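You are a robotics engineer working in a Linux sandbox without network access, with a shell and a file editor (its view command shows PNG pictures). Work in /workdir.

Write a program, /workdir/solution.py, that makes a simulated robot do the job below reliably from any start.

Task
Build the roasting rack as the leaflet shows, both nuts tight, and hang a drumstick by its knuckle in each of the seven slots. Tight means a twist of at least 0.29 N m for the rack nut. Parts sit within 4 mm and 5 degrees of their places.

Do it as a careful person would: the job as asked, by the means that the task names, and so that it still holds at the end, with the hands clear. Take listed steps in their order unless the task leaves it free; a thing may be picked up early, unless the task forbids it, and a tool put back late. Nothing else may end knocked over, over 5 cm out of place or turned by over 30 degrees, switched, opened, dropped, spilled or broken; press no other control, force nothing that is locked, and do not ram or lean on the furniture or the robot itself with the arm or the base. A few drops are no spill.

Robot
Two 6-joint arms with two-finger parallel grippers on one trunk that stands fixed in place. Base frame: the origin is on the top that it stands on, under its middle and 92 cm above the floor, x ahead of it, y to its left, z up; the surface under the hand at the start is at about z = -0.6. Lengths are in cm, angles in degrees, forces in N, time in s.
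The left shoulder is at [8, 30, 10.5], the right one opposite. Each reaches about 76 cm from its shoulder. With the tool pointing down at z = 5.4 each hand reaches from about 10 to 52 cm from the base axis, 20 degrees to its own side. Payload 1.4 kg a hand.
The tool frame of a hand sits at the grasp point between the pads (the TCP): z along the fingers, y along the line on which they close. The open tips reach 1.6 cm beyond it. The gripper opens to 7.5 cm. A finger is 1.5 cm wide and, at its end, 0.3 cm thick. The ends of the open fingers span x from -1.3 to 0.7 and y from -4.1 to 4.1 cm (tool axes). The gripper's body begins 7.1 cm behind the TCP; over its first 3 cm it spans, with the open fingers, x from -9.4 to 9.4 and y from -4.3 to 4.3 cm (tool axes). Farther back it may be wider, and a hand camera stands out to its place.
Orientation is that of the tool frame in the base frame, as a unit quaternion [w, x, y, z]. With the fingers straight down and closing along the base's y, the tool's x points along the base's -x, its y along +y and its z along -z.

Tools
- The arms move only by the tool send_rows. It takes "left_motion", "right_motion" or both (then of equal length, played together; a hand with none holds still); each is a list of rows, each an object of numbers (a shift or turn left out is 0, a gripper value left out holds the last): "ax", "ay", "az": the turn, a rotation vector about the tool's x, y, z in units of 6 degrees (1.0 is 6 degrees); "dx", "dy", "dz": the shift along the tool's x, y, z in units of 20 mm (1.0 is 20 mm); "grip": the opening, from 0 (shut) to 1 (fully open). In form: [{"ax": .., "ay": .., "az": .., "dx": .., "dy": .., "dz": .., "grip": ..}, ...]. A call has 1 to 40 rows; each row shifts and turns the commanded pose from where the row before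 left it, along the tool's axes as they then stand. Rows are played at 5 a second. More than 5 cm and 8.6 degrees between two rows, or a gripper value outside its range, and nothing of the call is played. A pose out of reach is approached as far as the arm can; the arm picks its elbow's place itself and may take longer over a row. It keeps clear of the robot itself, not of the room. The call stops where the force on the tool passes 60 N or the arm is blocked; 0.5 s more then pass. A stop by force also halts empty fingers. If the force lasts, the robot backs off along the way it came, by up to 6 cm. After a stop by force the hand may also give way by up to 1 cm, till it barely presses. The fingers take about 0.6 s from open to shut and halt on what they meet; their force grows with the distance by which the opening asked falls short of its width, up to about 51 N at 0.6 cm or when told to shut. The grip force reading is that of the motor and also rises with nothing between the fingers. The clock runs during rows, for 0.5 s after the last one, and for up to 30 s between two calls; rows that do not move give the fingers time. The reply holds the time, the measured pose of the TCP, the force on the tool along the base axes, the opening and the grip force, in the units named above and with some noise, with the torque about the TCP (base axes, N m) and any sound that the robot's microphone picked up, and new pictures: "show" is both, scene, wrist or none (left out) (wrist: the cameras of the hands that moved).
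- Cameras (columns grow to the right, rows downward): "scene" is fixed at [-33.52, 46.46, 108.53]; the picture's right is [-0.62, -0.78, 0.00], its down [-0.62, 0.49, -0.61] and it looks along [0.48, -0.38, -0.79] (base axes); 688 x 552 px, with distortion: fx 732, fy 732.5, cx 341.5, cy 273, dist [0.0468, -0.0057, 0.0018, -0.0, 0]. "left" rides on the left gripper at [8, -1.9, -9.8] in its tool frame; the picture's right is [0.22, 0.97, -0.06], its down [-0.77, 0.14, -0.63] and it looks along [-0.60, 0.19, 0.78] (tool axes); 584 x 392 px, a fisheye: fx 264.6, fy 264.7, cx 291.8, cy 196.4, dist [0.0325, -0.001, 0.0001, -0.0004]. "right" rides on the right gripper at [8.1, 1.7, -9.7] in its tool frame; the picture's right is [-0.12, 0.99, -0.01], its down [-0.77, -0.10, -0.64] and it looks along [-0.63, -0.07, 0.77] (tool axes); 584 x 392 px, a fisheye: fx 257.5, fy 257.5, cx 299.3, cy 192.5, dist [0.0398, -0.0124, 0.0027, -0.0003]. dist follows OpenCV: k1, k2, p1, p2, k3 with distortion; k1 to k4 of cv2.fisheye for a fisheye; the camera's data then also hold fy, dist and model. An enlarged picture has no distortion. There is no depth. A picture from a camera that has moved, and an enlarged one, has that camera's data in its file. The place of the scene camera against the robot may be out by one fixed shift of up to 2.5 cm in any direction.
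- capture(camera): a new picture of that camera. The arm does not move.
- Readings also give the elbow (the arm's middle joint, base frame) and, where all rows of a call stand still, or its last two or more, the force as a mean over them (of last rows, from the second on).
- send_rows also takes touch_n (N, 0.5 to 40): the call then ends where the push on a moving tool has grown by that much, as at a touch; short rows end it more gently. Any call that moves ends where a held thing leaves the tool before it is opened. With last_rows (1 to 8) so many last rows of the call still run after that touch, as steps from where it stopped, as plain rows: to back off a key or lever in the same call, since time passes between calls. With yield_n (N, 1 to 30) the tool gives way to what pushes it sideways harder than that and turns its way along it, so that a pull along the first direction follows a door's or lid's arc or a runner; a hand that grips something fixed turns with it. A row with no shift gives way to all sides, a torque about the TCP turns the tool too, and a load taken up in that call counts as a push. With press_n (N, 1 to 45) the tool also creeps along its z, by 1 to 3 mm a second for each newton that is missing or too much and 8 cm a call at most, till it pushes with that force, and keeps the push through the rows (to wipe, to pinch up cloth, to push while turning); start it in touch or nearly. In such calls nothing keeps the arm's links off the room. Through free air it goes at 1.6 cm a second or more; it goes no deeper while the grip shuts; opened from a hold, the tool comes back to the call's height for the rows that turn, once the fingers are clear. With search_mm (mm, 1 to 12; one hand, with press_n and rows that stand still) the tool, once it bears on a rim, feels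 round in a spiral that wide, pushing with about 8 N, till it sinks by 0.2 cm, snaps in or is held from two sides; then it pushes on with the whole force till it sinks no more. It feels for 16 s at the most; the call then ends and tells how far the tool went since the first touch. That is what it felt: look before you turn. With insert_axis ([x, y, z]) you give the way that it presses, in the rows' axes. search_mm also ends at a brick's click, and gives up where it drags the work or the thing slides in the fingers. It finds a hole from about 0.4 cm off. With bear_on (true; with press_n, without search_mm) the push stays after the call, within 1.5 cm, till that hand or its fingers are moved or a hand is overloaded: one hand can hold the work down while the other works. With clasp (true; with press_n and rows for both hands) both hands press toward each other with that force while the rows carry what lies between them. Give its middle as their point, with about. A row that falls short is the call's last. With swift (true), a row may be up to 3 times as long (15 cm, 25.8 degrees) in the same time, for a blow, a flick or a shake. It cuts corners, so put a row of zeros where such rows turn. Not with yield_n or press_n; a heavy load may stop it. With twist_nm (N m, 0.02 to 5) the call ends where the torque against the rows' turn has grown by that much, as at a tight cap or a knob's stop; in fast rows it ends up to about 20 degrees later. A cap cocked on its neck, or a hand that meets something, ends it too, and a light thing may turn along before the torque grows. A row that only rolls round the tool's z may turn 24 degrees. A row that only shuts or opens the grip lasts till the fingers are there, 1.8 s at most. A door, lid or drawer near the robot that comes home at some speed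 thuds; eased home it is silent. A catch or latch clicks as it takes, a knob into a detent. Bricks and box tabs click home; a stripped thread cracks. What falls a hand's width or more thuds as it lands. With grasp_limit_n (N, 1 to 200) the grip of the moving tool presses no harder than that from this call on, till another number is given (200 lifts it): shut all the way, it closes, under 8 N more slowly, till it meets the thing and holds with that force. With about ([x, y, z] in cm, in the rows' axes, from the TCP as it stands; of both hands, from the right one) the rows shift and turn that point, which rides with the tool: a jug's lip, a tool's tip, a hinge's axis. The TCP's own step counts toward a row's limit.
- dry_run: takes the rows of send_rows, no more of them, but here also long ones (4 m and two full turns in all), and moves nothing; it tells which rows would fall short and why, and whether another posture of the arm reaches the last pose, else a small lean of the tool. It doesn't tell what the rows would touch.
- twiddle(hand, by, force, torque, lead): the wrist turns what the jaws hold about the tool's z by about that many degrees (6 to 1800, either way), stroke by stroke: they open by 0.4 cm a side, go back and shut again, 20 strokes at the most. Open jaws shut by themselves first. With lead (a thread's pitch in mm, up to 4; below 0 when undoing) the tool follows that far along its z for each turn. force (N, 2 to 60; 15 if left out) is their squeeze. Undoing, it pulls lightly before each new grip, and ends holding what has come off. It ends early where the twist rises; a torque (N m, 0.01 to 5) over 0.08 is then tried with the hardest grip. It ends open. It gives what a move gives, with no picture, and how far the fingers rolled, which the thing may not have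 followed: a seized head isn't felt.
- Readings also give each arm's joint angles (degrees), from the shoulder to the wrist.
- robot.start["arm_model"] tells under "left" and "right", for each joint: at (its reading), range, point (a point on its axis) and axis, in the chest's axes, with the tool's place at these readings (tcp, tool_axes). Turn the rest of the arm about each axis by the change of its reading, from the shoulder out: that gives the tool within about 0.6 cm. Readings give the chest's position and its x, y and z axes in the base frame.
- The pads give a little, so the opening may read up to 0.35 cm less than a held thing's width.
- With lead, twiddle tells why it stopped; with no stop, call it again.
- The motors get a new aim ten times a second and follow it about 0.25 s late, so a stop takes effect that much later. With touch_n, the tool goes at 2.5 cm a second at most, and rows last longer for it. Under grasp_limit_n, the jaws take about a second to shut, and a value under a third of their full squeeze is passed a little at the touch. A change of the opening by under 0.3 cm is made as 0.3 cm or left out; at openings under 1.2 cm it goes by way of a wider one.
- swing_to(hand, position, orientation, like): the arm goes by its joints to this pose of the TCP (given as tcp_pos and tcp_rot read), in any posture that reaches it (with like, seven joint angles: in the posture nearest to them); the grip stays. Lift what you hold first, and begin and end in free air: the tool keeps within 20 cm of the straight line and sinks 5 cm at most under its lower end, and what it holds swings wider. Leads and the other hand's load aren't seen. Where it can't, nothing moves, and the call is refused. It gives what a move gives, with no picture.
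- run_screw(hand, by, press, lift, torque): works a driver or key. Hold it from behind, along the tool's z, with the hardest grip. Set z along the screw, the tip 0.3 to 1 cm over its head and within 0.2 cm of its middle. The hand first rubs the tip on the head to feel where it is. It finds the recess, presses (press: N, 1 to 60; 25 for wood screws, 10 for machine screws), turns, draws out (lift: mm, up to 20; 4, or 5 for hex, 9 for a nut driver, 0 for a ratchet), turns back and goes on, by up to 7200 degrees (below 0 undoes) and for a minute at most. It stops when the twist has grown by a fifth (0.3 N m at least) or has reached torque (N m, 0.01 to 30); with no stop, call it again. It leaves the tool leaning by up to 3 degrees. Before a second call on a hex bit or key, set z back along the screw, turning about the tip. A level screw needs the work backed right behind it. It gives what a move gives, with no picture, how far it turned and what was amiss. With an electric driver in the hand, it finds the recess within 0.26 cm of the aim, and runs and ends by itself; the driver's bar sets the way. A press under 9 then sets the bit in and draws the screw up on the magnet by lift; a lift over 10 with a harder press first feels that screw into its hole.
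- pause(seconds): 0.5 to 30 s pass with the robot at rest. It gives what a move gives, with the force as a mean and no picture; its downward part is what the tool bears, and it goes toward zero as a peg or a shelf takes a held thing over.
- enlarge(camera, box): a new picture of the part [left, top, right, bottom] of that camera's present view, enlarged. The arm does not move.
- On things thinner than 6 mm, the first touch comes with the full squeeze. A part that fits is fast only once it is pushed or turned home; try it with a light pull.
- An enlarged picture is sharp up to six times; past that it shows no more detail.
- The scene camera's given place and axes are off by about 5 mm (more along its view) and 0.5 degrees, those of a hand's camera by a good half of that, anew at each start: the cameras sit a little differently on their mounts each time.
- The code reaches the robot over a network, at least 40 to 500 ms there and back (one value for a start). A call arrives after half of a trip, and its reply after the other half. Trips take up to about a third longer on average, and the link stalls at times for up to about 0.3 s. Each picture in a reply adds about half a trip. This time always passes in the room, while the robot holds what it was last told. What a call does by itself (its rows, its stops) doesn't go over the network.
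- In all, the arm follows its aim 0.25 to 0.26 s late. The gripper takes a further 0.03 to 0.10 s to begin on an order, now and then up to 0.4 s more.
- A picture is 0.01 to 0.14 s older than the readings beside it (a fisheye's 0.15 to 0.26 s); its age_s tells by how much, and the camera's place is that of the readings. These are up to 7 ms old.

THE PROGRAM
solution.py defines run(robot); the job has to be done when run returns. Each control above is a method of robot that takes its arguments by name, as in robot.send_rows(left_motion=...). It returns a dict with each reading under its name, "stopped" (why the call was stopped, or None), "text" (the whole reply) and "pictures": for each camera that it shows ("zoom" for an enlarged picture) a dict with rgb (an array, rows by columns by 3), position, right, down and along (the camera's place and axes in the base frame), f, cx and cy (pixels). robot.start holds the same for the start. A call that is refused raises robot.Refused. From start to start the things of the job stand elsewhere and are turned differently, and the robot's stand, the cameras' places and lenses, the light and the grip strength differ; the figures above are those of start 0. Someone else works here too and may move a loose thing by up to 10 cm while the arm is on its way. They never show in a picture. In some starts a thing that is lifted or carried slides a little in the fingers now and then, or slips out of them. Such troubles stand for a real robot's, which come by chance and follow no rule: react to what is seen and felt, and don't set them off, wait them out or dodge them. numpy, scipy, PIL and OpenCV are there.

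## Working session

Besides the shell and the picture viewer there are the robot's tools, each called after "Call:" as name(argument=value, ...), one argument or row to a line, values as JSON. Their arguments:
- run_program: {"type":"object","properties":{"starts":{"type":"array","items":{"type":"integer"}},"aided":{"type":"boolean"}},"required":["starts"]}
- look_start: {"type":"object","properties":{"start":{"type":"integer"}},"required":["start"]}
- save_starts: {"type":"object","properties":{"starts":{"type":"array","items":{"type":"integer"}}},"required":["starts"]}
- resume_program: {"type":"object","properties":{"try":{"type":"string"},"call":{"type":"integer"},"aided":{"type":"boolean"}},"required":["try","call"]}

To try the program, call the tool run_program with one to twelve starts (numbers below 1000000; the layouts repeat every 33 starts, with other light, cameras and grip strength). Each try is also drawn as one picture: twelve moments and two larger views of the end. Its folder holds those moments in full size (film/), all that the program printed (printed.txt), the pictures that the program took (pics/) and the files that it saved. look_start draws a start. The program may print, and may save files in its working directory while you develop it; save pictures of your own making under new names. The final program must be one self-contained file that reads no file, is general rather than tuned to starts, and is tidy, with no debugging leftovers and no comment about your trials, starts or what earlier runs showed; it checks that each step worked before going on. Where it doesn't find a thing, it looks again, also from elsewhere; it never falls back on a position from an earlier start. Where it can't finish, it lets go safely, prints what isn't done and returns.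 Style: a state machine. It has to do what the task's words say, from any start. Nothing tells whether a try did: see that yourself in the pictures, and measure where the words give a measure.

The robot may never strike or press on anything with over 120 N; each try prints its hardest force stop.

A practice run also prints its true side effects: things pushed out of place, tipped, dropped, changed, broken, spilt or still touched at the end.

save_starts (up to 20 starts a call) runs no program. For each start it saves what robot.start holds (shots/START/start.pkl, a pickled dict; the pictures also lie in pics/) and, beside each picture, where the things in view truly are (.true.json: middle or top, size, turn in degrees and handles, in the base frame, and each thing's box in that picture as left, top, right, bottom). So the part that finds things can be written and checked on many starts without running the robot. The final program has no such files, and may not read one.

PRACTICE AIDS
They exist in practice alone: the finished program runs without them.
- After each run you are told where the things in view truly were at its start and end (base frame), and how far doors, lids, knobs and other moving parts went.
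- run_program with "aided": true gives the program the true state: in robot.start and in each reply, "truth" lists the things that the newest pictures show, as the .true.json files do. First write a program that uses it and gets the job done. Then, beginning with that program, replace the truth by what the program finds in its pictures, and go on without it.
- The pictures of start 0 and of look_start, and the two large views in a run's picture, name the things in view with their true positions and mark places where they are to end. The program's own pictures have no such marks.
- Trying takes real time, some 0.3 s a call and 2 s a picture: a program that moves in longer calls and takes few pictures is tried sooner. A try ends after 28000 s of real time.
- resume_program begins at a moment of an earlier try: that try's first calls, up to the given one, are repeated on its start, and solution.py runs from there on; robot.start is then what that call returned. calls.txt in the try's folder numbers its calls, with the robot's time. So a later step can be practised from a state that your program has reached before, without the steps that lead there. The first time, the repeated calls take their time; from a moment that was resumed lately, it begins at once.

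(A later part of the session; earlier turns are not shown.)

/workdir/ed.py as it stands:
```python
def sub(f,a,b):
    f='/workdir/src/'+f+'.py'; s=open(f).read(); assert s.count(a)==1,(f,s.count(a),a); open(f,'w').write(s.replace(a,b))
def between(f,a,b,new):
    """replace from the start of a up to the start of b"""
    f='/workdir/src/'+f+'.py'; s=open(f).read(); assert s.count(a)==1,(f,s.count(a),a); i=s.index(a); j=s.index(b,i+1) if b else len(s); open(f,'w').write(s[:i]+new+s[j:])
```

```bash
cd /workdir && cat src/plan.py; cat src/h6.py; cat b.sh
```

```text
# ------------------------------------------------------------------- grasps
TIP, PAD_MIDDLE, PAD_HALF = 1.6, -0.15, 0.85
WIDTHS = {"post": POST_WIDTH, "rail": SLOT_PITCH - 2 * SLOT_HALF, "nut": 2 * NUT_RADIUS, "knuckle": 2 * KNUCKLE_RADIUS, "drumstick": 3.9}
SPANS, BRACING_SPAN, HANGING_SPAN = {"post": 4.0, "rail": 5.25, "nut": 4.6, "knuckle": 4.2, "drumstick": 5.5}, 1.1, 3.6
HANGING_PLACE, HANGING_WAY, HANGING_LAG = 1.88, ((3.3, 1.4), (2.1, 1.2), (0, 0.7), (0, 4)), 15

HOPELESS, SKEWS = -5, range(-36, 37, 12)
Plan = collections.namedtuple("Plan", "merit arm part grasp goal")
Turning = collections.namedtuple("Turning", "merit end grasp high low brace")


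def best(choices):
    return max(choices, key=lambda choice: choice.merit)


def share_out(table, urgency=1):
    """One plan from each row and column of a table, such that their merits add up best."""
    merits = np.multiply([[plan.merit for plan in row] for row in table], urgency)
    return [table[i][j] for i, j in zip(*optimize.linear_sum_assignment(merits, maximize=True))]


def leaning(yaw, lean, spot, depth):
    """Tool poses that lean from straight down, the camera's side sinking, with the spot so deep between the tips."""
    R = turn(Z, yaw) @ turn(Y, -np.asarray(lean, float)) @ DOWN
    return pose(R, spot - R[..., 0] * PAD_MIDDLE - R[..., 2] * (TIP - np.asarray(depth)[..., None]))


def lean_of(up):
    """The lean at which this direction of the tool points upward."""
    return math.degrees(math.atan2(-up[0], -up[2]))


def plumb(yaw, up):
    """A tool pose with this yaw in which this direction of the tool points upward."""
    tool = leaning(yaw, lean_of(up), np.zeros(3), 0.0)
    return pose(turn(unit(np.cross(tool[:3, 1], Z)), math.degrees(math.asin(up[1])))) @ tool


def tip_depth(height, lean):
    """How deep a spot at this height over a floor can lie between tips that lean so far."""
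    return (height - PAD_HALF * abs(np.sin(np.radians(lean)))) / np.cos(np.radians(lean))


def nut_grasps(yaw, lean, scale):
    return leaning(yaw, lean, Z * 1.15 * scale, tip_depth(1.15 * scale - 0.2, lean))


def lowest_tip(tools, span):
    x, y = combinations((PAD_MIDDLE - PAD_HALF, PAD_MIDDLE + PAD_HALF), (-span / 2, span / 2))
    return (tools[..., 2, :2] @ (x, y)).min(-1) + tools[..., 2, 2:] @ (TIP, 1)


def underside(part, T):
    return (T[..., 2, :3] @ part.balls[:, :3].T - part.balls[:, 3]).min(-1) + T[..., 2, 3]


def footing(part, T):
    """The point of the floor under the middle of a part that rests at T."""
    return np.r_[apply(T, part.balls[:, :3].mean(0))[:2], underside(part, T)]


def spun(part, R, places, step=30):
    """Poses in which a part, tilted like R and turned any way round, rests with its middle on one of these places."""
    poses = pose(turn(Z, range(0, 360, step)) @ R) @ pose(p=-part.balls[:, :3].mean(0))
    return np.concatenate([shifted(poses, place - np.outer(underside(part, poses), Z)) for place in places])


def stopovers(room, part, tray):
    """Free poses in which a part can be set down to be taken anew; a nut that has tipped gets nearer to upright."""
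    if part.kind == "rail":
        yaw, x, along = combinations([*range(45, 136, 15), *range(-135, -44, 15)], (-5, 0, 5), (-4.5, -2, 0, 2, 4.5))
        stops = tray.at(0, 0, TRAY_RIM + RAIL_THICKNESS) @ pose(turn(Z, yaw), np.outer(x, X)) @ pose(p=np.outer(along, X))
        holders = inv(stops)[:, :2] @ np.transpose([post.homes[0][:, 3] for post in room.fitted("post")])
        return room.vacant(part, stops[(abs(holders) > RAIL_HALF[:, None] * part.scale + 2).any(1).all(1)], [tray])
    homes = [p.homes[0] for p in room.all(part.kind) if p.homes]
    if part.kind == "drumstick" and part.homes:
        return room.vacant(part, np.concatenate([spun(part, T[:3, :3], [footing(part, T)], 180) for T in homes]))
    places = [footing(part, T) for T in [part.T, *homes]]
    if part.kind == "drumstick":
        return room.vacant(part, spun(part, part.T[:3, :3], [*places, *ring(5, 4, places[0])], 45))
    R = turn(Y, 90 * (part.T[2, 2] < -0.5)) if part.kind == "nut" else part.T[:3, :3]
    return room.vacant(part, spun(part, R, [*places, tray.at(0, 0, TRAY_FLOOR)[:3, 3]]))


def across(drumstick, along, side, lean, roll, skew):
    """Tool poses that close across a lying drumstick, so far along it."""
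    T, depth = drumstick.T, tip_depth(0.95 * drumstick.scale - abs(roll) / 70, lean)
    spots = pose(turn(Z, skew) @ turn(T[:3, 2], roll), apply(T, np.outer(along, drumstick.scale * Z)))
    return spots @ leaning(heading(np.outer(side, T[:3, 2])), lean, np.zeros(3), depth)


def grasps(part):
    """Tool poses, in the frame of a resting part, by which it can be carried, and what speaks against each."""
    T, s, floor = part.T, part.scale, underside(part, part.T)
    if part.kind == "post":
        yaw, lean, height = combinations(range(0, 360, 90), (-110, -90, *range(-50, 61, 10), 90, 110), (4, 7.5, 10.5, 12.3))
        picks = T @ leaning(yaw, lean, np.outer(height, Z * s), 1.4)
        against = abs(lean - 10) / 300 + np.clip((abs(lean) - 40) / 25, 0, 0.7) + 99 * ((abs(lean) <= 60) & (height < 10))
    elif part.kind == "drumstick":
        side, lean, roll, skew = combinations((1, -1), range(-70, 71, 10), range(-40, 41, 10), (-20, 0, 20))
        picks, against = across(part, -7.0, side, lean, roll, skew), abs(lean) / 200 + abs(roll) / 100 + abs(skew) / 40
    elif part.kind == "nut":
        yaw, lean = combinations(range(0, 360, 30), range(-180, 180, 10))
        picks = T @ leaning(yaw, lean, Z * 1.15 * s, 0.9)
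        against = abs(picks[:, 2, 1]) + abs(picks[:, 2, 0]) / 4
    else:
        yaw, lean, tab = combinations((90, -90), range(0, 51, 10), (-1, 0, 1))
        spots = np.c_[tab * SLOT_PITCH / 2, np.where(tab, 2.35, -2.35), np.full(len(tab), -RAIL_THICKNESS / 2)]
        picks, raised = T @ leaning(yaw, lean, spots * s, tip_depth(1.1 * s, lean)), T[2, 3] > 1.5
        floor, against = floor * (not raised), 0.1 * abs(tab) + (abs(lean - 25) / 200 if raised else lean / 5)
    return inv(T) @ shifted(picks, np.outer(np.maximum(floor + 0.08 - lowest_tip(picks, WIDTHS[part.kind]), 0), Z)), against


def before(part, picks, share=1.0):
    """Where the hand stands just before it closes in, or this share of the way there."""
    return shifted(picks, share * (-6 * picks[..., :3, 2] if part.kind == "post" else 4.5 * Z))


def way_out(room, point, gap=9):
    """The level shift that takes a point from under the rail to so far from its middle line."""
    for rail in room.fitted("rail"):
        x, y, _ = apply(inv(rail.T), point)
        return rail.T[:3, 1] * (1, 1, 0) * np.sign(y) * (gap - abs(y)) * (abs(x) < 15 and abs(y) < 9)
    return np.zeros(3)


def raising(room, part, by):
    """The hand's first shifts with a part that it holds by that place, before it lifts it straight up.

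    A knuckle raises its drumstick about the thick end or, close to an arm's foot or to the rack, draws it along."""
    T, radius, shares = part.T, (8.4 + KNUCKLE_MIDDLE) * part.scale, np.linspace(0, 1, 12)
    if by != "knuckle":
        out = way_out(room, part.at(0, 0, -7)[:3, 3], 13) * (by == "drumstick")
        return np.outer(np.minimum(6 * shares, 2), Z) + np.outer(shares ** 2, out) if out.any() else np.zeros((1, 3))
    arc, top = np.linspace(math.asin(np.clip(T[2, 2], 0, 0.93)), math.asin(0.93), 12), T[:3, 3] + radius * (Z - T[:3, 2])
    roomy = min(norm(T[:2, 3] - foot(hand)[:2]) for hand in SIDE) > 15 and not way_out(room, top).any()
    rises = radius * (np.outer(np.cos(arc) - np.cos(arc[0]), unit(T[:3, 2] * (1, 1, 0)) * roomy) + np.outer(np.sin(arc) - np.sin(arc[0]), Z))
    return rises + np.outer(shares, way_out(room, T[:3, 3] + rises[-1]))


def merit_of(comfort):
    """A grasp with little room counts as much worse, and one with none as hopeless."""
    return comfort - 3 * np.maximum(0.25 - comfort, 0) - 9 * (comfort <= 0)


def pick_comfort(room, arm, part, picks, by):
    """How well the arm can close in on a part with each of these tool poses, shut its fingers and lift it."""
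    rises = raising(room, part, by)
    then = [*rises[5::3], rises[-1] + 4 * Z] * (len(rises) > 1)
    stages = [before(part, picks, share) for share in (0, 1, 0.33, 0.67)] + [shifted(picks, shift) for shift in then]
    comfort = room.comfort(arm, stages, SPANS[by] * part.scale, [part], give=np.repeat((0, 35), (4, len(then))))
    tips = np.vstack([finger_balls(span * part.scale)[:8] for span in np.linspace(WIDTHS[by], SPANS[by], 3)])
    closing = room.to_parts(tips[:, :3] @ picks[:, :3, :3].swapaxes(1, 2) + picks[:, None, :3, 3], tips[:, 3], [part])
    return np.minimum(comfort, 0.4 + 1.5 * closing.min(1))


def plan_carry(room, arm, part, goals, rise, worth=0.0):
    """The grasp and the goal that suit best for setting a part down from so far above."""
    if arm.load:
        holds, against, comfort = inv(arm.hold)[None], np.zeros(1), np.ones(1)
    else:
        holds, against = grasps(part)
        holds, against = holds[against < 9], against[against < 9]
        comfort = pick_comfort(room, arm, part, part.T @ holds, part.kind)
    comfort = np.repeat(comfort[:, None], len(goals), 1)
    live = np.nonzero(comfort > 0)
    ends = goals[live[1]] @ holds[live[0]]
    comfort[live] = np.minimum(comfort[live], room.comfort(arm, [ends, shifted(ends, rise * Z)], WIDTHS[part.kind] + 1, [part]))
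    merit = merit_of(comfort) + worth - (against + room.whim(part, len(holds)))[:, None]
    k, goal = np.unravel_index(merit.argmax(), merit.shape)
    return Plan(merit.max(), arm, part, holds[k], goals[goal])


def stroke(room, arm, seat, grasp, skip):
    """The widest range of turns about a nut's axis, highest first, that the arm can make with this grasp."""
    yaws, run, longest = np.arange(0, -720, -10), [], []
    poses = seat @ pose(turn(Z, yaws[:36])) @ grasp
    comfort = room.comfort(arm, [shifted(poses, Z * rise) for rise in (0.3, 1.0)], SPANS["nut"], skip)
    for yaw, free in zip(yaws, np.tile(comfort > 0.08, 2)):
        run = run + [yaw] if free else []
        longest = max(longest, run, key=len)
    return (longest[0], longest[-1]) if longest else (0, 0)


def bracing(room, helper, rail, x, beside):
    """A pose, in the rail's frame, in which a hand bears on the rail away from the nut at x and from the arm beside it."""
    along, yaw, lean = combinations(-np.sign(x) * SLOT_PITCH * np.array([0.25, 0.75, 1.25]), range(0, 360, 30), range(-20, 61, 10))
    braces = leaning(yaw, lean, np.outer(along, X * rail.scale), tip_depth(0, lean))
    comfort = room.comfort(helper, [shifted(rail.T @ braces, Z * rise) for rise in (0.5, 3)], BRACING_SPAN, [], beside)
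    merit = merit_of(np.minimum(comfort, 0.6)) + abs(along) / 40 - abs(lean - 10) / 200
    return braces[merit.argmax()] if merit.max() > -0.2 else None


def turning(room, arm, rail, x, lean):
    """How an arm can turn a nut at this end of the rail with this lean, if possible while the other hand braces the rack."""
    seat, grasp, ways = rail.at(x, 0, 0), nut_grasps(0, lean, rail.scale), []
    top, bottom = stroke(room, arm, seat, grasp, [nut for nut in room.all("nut") if nut.seat == x])
    for high, low in {(top, bottom), (top, max(top - 110, bottom)), (min(bottom + 110, top), bottom)}:
        poses = seat @ pose(turn(Z, np.linspace(high, low, 6)), 0.5 * Z) @ grasp
        brace = bracing(room, arm.other, rail, x, arm.angles(poses)) if high - low > 20 else None
        merit = merit_of(min((high - low - 20) / 140, 0.5)) + min(high - low, 170) / 250 - abs(lean - 15) / 100
        ways.append(Turning(merit + (-0.7 if brace is None else 0.5), x, grasp, high, low, brace))
    return best(ways)


def plan_nut(room, arm, nut, ways):
    """How an arm would take a nut; the goal is the way in which it would turn it."""
    def plan(way):
        if arm.load or nut.seat:
            return Plan(way.merit + room.whim(nut), arm, nut, None, way)
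        turns = pose(turn(Z, np.arange(0, 360, 15))) @ way.grasp
        comfort = pick_comfort(room, arm, nut, nut.T @ turns, "nut") if nut.T[2, 2] > 0.5 else np.full(len(turns), 10 * nut.T[2, 2] - 10)
        comfort += 0.1 * np.maximum(np.minimum(np.roll(comfort, 2), np.roll(comfort, -2)), 0)
        return Plan(way.merit + merit_of(min(comfort.max(), 0.6)) + room.whim(nut), arm, nut, turns[comfort.argmax()], way)

    return best(map(plan, ways))


def knuckle_spot(rail, slot, out, up):
    """Where a knuckle's middle is, so far out of its slot and above the rail."""
    return rail.at(slot[0], slot[1] * (HANGING_PLACE + out), KNUCKLE_MIDDLE + up)[:3, 3]


def hanging_ways(room, arm, rail, slot, skip=()):
    """Yaws and leans with which the hand can bring a knuckle into a slot, and the merit of each."""
    yaw, lean = combinations(np.arange(0, 360, 15), range(-20, 46, 5))
    poses = [leaning(yaw + heading(rail.T[:3, 1]), lean, knuckle_spot(rail, slot, *step), 0.8) for step in HANGING_WAY]
    merit = merit_of(np.minimum(room.comfort(arm, poses, 3.4, skip), 0.6)) - 0.2 * abs(np.sin(np.radians(yaw)))
    return yaw + heading(rail.T[:3, 1]), lean, merit - abs(lean - 12) / 200 + np.minimum(lean, 0) / 80


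def plan_reseat(room, arm, rail, part):
    """How an arm can take a hanging knuckle with the low corners of its pads, which stay above the rail."""
    yaw, lean, merit = hanging_ways(room, arm, rail, part.seat, [part])
    k = (merit + room.whim(part, len(merit))).argmax()
    sine, cosine = math.sin(math.radians(lean[k])), math.cos(math.radians(lean[k]))
    inset = (KNUCKLE_MIDDLE * part.scale - 0.18) / (abs(sine) + 0.7 * cosine)
    pick = leaning(yaw[k], lean[k], part.at(0, 0, KNUCKLE_MIDDLE)[:3, 3], 0.7 * inset)
    return Plan(merit[k], arm, part, inv(part.T) @ pick @ pose(p=math.copysign(PAD_HALF - inset, -sine) * X), part.seat)


def knuckle_picks(room, arm, part):
    """Tool poses that take a loose drumstick, the leans at which it will then hang straight, and the merit of each."""
    if part.upright():
        yaw, lean, side, roll, skew = combinations(range(0, 360, 30), range(-10, 41, 10), [0], [0], [0])
        picks = leaning(yaw, lean, part.at(0, 0, KNUCKLE_MIDDLE)[:3, 3], 0.9)
    else:
        side, lean, roll, skew = combinations((1, -1), range(-60, 61, 10), range(-24, 25, 8), SKEWS if part.homes or part.failures else [0])
        picks = across(part, KNUCKLE_MIDDLE, side, lean, roll, skew)
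    comfort = pick_comfort(room, arm, part, picks, "knuckle")
    merit = merit_of(np.minimum(comfort, 0.6)) - abs(lean) / 200 - np.maximum(abs(lean - 5) - 35, 0) / 40 - abs(roll) / 25 - abs(skew) / 20
    return picks, lean + side * HANGING_LAG, merit + room.whim(part, len(merit))


def plan_drumstick(room, part, slots, ways):
    """For each slot, the best plan to hang this drumstick there; the hanging ways are given by arm and slot."""
    def plan(arm, slot):
        (poses, straight, here), (_, leans, there) = picks[arm], ways[arm, slot]
        merit = here + (there - abs(straight[:, None] - leans) / 80).max(1)
        return Plan(merit.max(), arm, part, inv(part.T) @ poses[merit.argmax()], slot)

    picks = {arm: knuckle_picks(room, arm, part) for arm in room.arms}
    return [best(plan(arm, slot) for arm in room.arms) for slot in slots]
def exp(s):
    global SKEWS
    for part,sk in zip(s.room.all('drumstick'),(12,-24,36,24,-36,48,-24)):
        SKEWS=[sk]; part.failures=1; w=s.room.whim; s.room.whim=lambda *a:0
        c=[]
        for arm in s.arms:
            poses,_,m=knuckle_picks(s.room,arm,part); c.append(Plan(m.max(),arm,part,inv(part.T)@poses[m.argmax()],None))
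        del s.room.whim; plan=best(c); arm=plan.arm; s.part=part
        try:
            s.fetch(plan,'knuckle')
            for k in range(3):
                clear=s.check_swing(arm,s.sight_knuckle(arm))
                P('SKEW',sk,k,clear,'tilt',math.degrees(math.asin(arm.hold[1,2])),'slant',float(lean_of(arm.hold[:3,2])-lean_of(arm.tool()[2,:3])),apply(arm.hold,KNUCKLE_MIDDLE*s.scale*Z),arm.opening-WIDTHS['knuckle']*s.scale,arm.grip_force)
                if k<2: s.lean_over(arm,(45,0)[k])
            s.put_back(arm)
        except Trouble as t:
            P('SKEW',sk,'trouble',t); s.troubles.append(t); s.recover()
            if s.holder(): s.put_back(s.holder())
    return None
Job.choose=exp
#!/bin/bash
# b.sh [resume_run call [stop_state [hookfile]]]
cd /workdir; (for f in kin cam fit find arm room plan job rec dv $4; do cat src/$f.py; done; echo "RESUME,OFFSET,STOP='$1',${2:-0},'$3'") > solution.py; python -c "import ast;ast.parse(open('/workdir/solution.py').read())"; python -m pyflakes solution.py 2>/dev/null | head
```

```bash
cd /workdir && cat > /tmp/e.py <<'E'
import sys; sys.path.insert(0,'/workdir')
from ed import *
sub('plan',"SKEWS if part.homes or part.failures else [0])","SKEWS if part.failures else [0])")
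E
python /tmp/e.py; grep -n "failures" src/{room,plan,job,arm}.py | cut -c1-200; ./b.sh; cat dry.sh; sed -n 1,60p src/room.py
```

```text
src/room.py:27:        self.failures = self.unseen = self.shifts = self.reseats = 0
src/room.py:83:        return self.random.normal(0, 0.12 * min(part.failures, 4), shape)
src/plan.py:250:        side, lean, roll, skew = combinations((1, -1), range(-60, 61, 10), range(-24, 25, 8), SKEWS if part.failures else [0])
src/job.py:556:        braced = brace is not None and nut.failures < 3 and self.brace(helper, self.rail.T @ brace)
src/job.py:865:            self.part.failures += 1
src/job.py:882:        if arm and (arm.load.failures % 3 == 2 and arm.by != "post" or arm.by == "drumstick" or not self.grips(arm)):
src/job.py:884:        elif not arm and self.part and self.part.seat is None and self.part.failures % 3 == 2:
#!/bin/bash
# dry.sh offset : all 33 layouts
cd /workdir; export OMP_NUM_THREADS=1; o=${1:-0}; (python ${2:-dry.py} $(seq $o $((o+16))) > /tmp/d1.txt 2>&1 &  python ${2:-dry.py} $(seq $((o+17)) $((o+32))) > /tmp/d2.txt 2>&1; wait); cat /tmp/d1.txt /tmp/d2.txt | sed -E -e 's/  */ /g' -e 's/[pnk][LR](0\.[7-9]|[12]\.[0-9]) //g' -e 's/lim 0 //'


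# ----------------------------------------------------------------- the room
BOARD, UNKNOWN_HEIGHT, ELBOW_ROOM, WRISTS_APART, CUPBOARD_FRONT, CUPBOARD_HEIGHT = 0.8, 23, 13, 19.5, 34, 49
SPACE = np.array([(-30, -95, 0), (80, 75, 60)])
TIP_ALLOWANCE = np.repeat([1.3, 0.9, 0.5], [4, 4, 6])
# Rounded boxes that cover each part: centre, half sizes, rounding.
SOLIDS = {
    "tray": [solid for side in (-1, 1) for solid in (
        ((0, side * (TRAY_HALF[1] - 0.3), TRAY_RIM / 2), (TRAY_HALF[0] - 0.3, 0, TRAY_RIM / 2 - 0.3), 0.3),
        ((side * (TRAY_HALF[0] - 0.3), 0, TRAY_RIM / 2), (0, TRAY_HALF[1] - 0.3, TRAY_RIM / 2 - 0.3), 0.3),
        ((side * SOCKET_X, 0, SOCKET_TOP / 2), (0.75, 0.75, SOCKET_TOP / 2 - 0.3), 0.3))],
    "post": [((0, 0, 7.4), (0, 0, 6.9), 0.7)],
    "rail": [((0, 0, -RAIL_THICKNESS / 2), (*RAIL_HALF - 0.15, 0), 0.15)],
    "nut": [((0, 0, 0.85), (0.4, 0.4, 0), 0.85)],
    "drumstick": [((0, 0, 0.4), (0, 0, 0), 1.1), ((0, 0, -2.5), (0, 0, 1.5), 0.7), ((0, 0, -7.2), (0, 0, 1.3), 1.95)],
}
TWIST_NEEDED, TWIST_AIM, TOLERANCE = 0.29, 0.4, 0.4


class Part:
    """A piece of the kit or a drumstick. Its homes are the poses it was taken from, its seat its place in the rack, if any."""

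    def __init__(self, kind, T, scale):
        self.kind, self.T, self.scale, self.homes = kind, T, scale, []
        self.seat, self.turns, self.twists = None, 0, []
        self.failures = self.unseen = self.shifts = self.reseats = 0
        self.balls = scale * np.array([
            (*p, r) for c, half, r in SOLIDS[kind]
            for p in c + np.transpose(combinations(*[np.linspace(-h, h, 1 + math.ceil(h)) for h in half]))])

    def tight(self):
        """Whether a nut has taken enough twist; the more strokes have slipped on it, the less reserve is asked."""
        return max(self.twists, default=0) > np.interp(len(self.twists), (1, 7), (TWIST_AIM, TWIST_NEEDED))

    def at(self, *point):
        """The frame at a point of the part, given in nominal sizes."""
        return self.T @ pose(p=np.array(point) * self.scale)

    def points(self):
        return apply(self.T, self.balls[:, :3])

    def upright(self):
        return self.T[2, 2] > 0.7

    def shape(self):
        """The name of the outline that shows where the part rests."""
        if self.kind == "post" and self.upright():
            return "standing post"
        return "knuckle" if self.kind == "drumstick" and self.seat else self.kind

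    def corners(self):
        return corners_of(self.shape(), self.T, self.scale)

    def solids(self):
        return [(self.at(*c), np.array(half) * self.scale, r * self.scale) for c, half, r in SOLIDS[self.kind]]


def distance(solid, points):
    T, half, rounding = solid
```

```bash
cd /workdir && cat > /tmp/e.py <<'E'
import sys; sys.path.insert(0,'/workdir')
from ed import *
sub('plan',"SKEWS if part.failures else [0])","SKEWS if part.homes or part.failures else [0])")
E
python /tmp/e.py; ./b.sh; cp -r src src_ctx13_backup; time ./dry.sh | cut -c1-200
```

```text
0 rL0.9 rR0.9 kR0.1 st ['190b', '160b'] up 16 [0.6 0.3 2.6 2.3 2.8 1.4 0.9] 25s 
1 rR0.9 rR0.8 rR0.9 st ['120b', '160b'] up 17 [ 0.9 -0.2 2.4 2.7 2. 1.5 2.3] 31s 
2 pL0.5 rR0.9 rR0.9 kR0.5 st ['90b', '120b'] up 22 [ 0.9 -0.7 2.4 2.6 2.6 1.6 0.7] 43s 
3 rR1.0 rL0.9 rL0.9 kL0.1 st ['130b', '150b'] up 16 [ 1.2 -0.1 2.4 2.9 5.2 1.8 1.1] 28s 
4 rL1.0 rR1.0 rL1.0 st ['190b', '180b'] up 15 [1. 0.4 2.7 2.3 1.7 1. 3.7] 32s 
5 rR1.0 rR1.0 st ['190b', '190b'] up 16 [ 1.1 -0.1 2.6 2.5 2. 1.1 1.3] 24s 
6 rR1.0 rR1.0 st ['150b', '180b'] up 15 [ 1. -0.8 2.8 3.5 1.6 1.3 2.1] 22s 
7 rR0.9 rR0.9 kL0.4 st ['120b', '140b'] up 16 [ 1. -0.2 2.5 2.4 1.6 2.4 2.2] 26s 
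8 rL0.9 rL0.9 st ['150b', '170b'] up 16 [ 1.1 -0.4 2.6 3.2 3.7 1.6 1.3] 23s 
9 pL0.5 rR1.0 rR0.9 rR0.9 kR0.6 st ['110b', '150b'] up 16 [ 1.2 -0.4 2.7 2.5 1.4 1.8 0.7] 28s 
10 rL1.0 rR1.0 rR1.0 st ['180b', '190b'] up 16 [ 0.9 -0.2 2.4 2.3 3.1 1.7 5.3] 32s 
11 rR0.9 rR0.9 kR0.5 st ['100b', '140b'] up 16 [ 1. -0.6 2.5 2.4 0.8 2.3 2.3] 32s 
12 rL0.9 rL0.9 kR0.3 st ['170b', '190b'] up 14 [ 0.9 -0.2 2.6 2.3 3.2 1.5 0.9] 24s 
13 rR1.0 rR1.0 rL0.9 st ['180b', '170b'] up 14 [1.1 0.4 2.7 3. 3.8 1.9 2.2] 29s 
14 rR1.0 rR0.7 rR1.0 st ['180b', '120b'] up 16 [ 1. -1.2 2.7 3.1 1.9 1.7 2.7] 27s 
15 pL0.1 rR0.9 rR0.9 st ['130b', '140b'] up 18 [1. 0. 2.2 3.2 2.3 2.8 2. ] 27s 
16 pL0.1 rL0.8 rR0.7 rR0.9 kR-0.0 st ['90b', '140b'] up 16 [1.1 0.2 2.6 2. 0.8 2.6 1.8] 26s 
17 pL0.6 rR1.0 rR1.0 kR0.3 st ['150b', '140b'] up 17 [ 1. -0.4 2.4 1.2 2.6 1.2 0.9] 30s 
18 rR0.9 rR0.8 st ['150b', '150b'] up 16 [ 0.9 -0.1 2.5 3.2 4.1 1.3 1.2] 23s 
19 rR1.0 rR1.0 st ['180b', '160b'] up 17 [ 0.9 -0.3 2.8 2.3 3.1 1.6 3.4] 25s 
20 rR1.0 rR1.0 st ['210b', '170b'] up 19 [-0.3 0.6 2.7 0.7 1.9 0.9 2.5] 46s 
21 rR1.0 rR1.0 st ['180b', '200b'] up 18 [ 0.7 -0. 2.7 1.6 2.9 1.9 2.8] 30s 
22 rR0.9 rR0.9 st ['120b', '150b'] up 15 [ 1. -0.5 2.7 2.2 3.6 1.7 2. ] 35s 
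23 rL1.0 rR0.8 rR0.9 kL0.4 dL0.8 st ['130b', '110b'] up 16 [ 1. -0.5 2.2 3.3 5.3 3.1 1. ] 34s 
24 rR1.0 rR1.0 kR0.3 kR0.2 st ['180b', '110b'] up 19 [ 1.1 -0.4 2.5 2.9 3.1 3.2 2.9] 21s 
25 rL1.0 rR0.7 rL0.8 dR-0.0 st ['160b', '140b'] up 15 [ 1.1 -0.7 2.7 3. 3.1 1.4 0.3] 36s 
26 rR0.9 rR0.7 rR1.0 st ['190b', '140b'] up 14 [0.9 0.5 2.8 2. 4.4 4. 2.2] 30s 
27 rL0.9 rL0.9 st ['160b', '140b'] up 18 [ 0.9 -0.3 2.1 2.8 5.7 1.6 0.9] 29s 
28 rR1.0 rR1.0 st ['180b', '160b'] up 15 [ 0.9 -0.1 2.8 2. 3. 1.2 2.7] 23s 
29 rR1.0 rR1.0 kR0.4 st ['180b', '180b'] up 16 [ 0.9 -0. 2.2 3.1 2.2 2. 3.7] 21s 
30 rL1.0 rL0.9 st ['150b', '160b'] up 15 [ 1. -0.3 2.5 3.4 4.4 1.4 1.9] 24s 
31 rR0.8 rR0.6 rR1.0 st ['170b', '140b'] up 17 [ 0.9 -0.6 2.5 3.2 1.3 1.3 4.5] 28s 
32 rR0.7 rR0.8 rR0.8 kR0.6 kR0.3 kR0.0 st ['140b', '140', '50b'] up 23 [ 1. -0.3 2.7 1.2 1.5 5.3 0.6] 46s 
real	8m15.729s
user	16m17.549s
sys	0m1.503s
```

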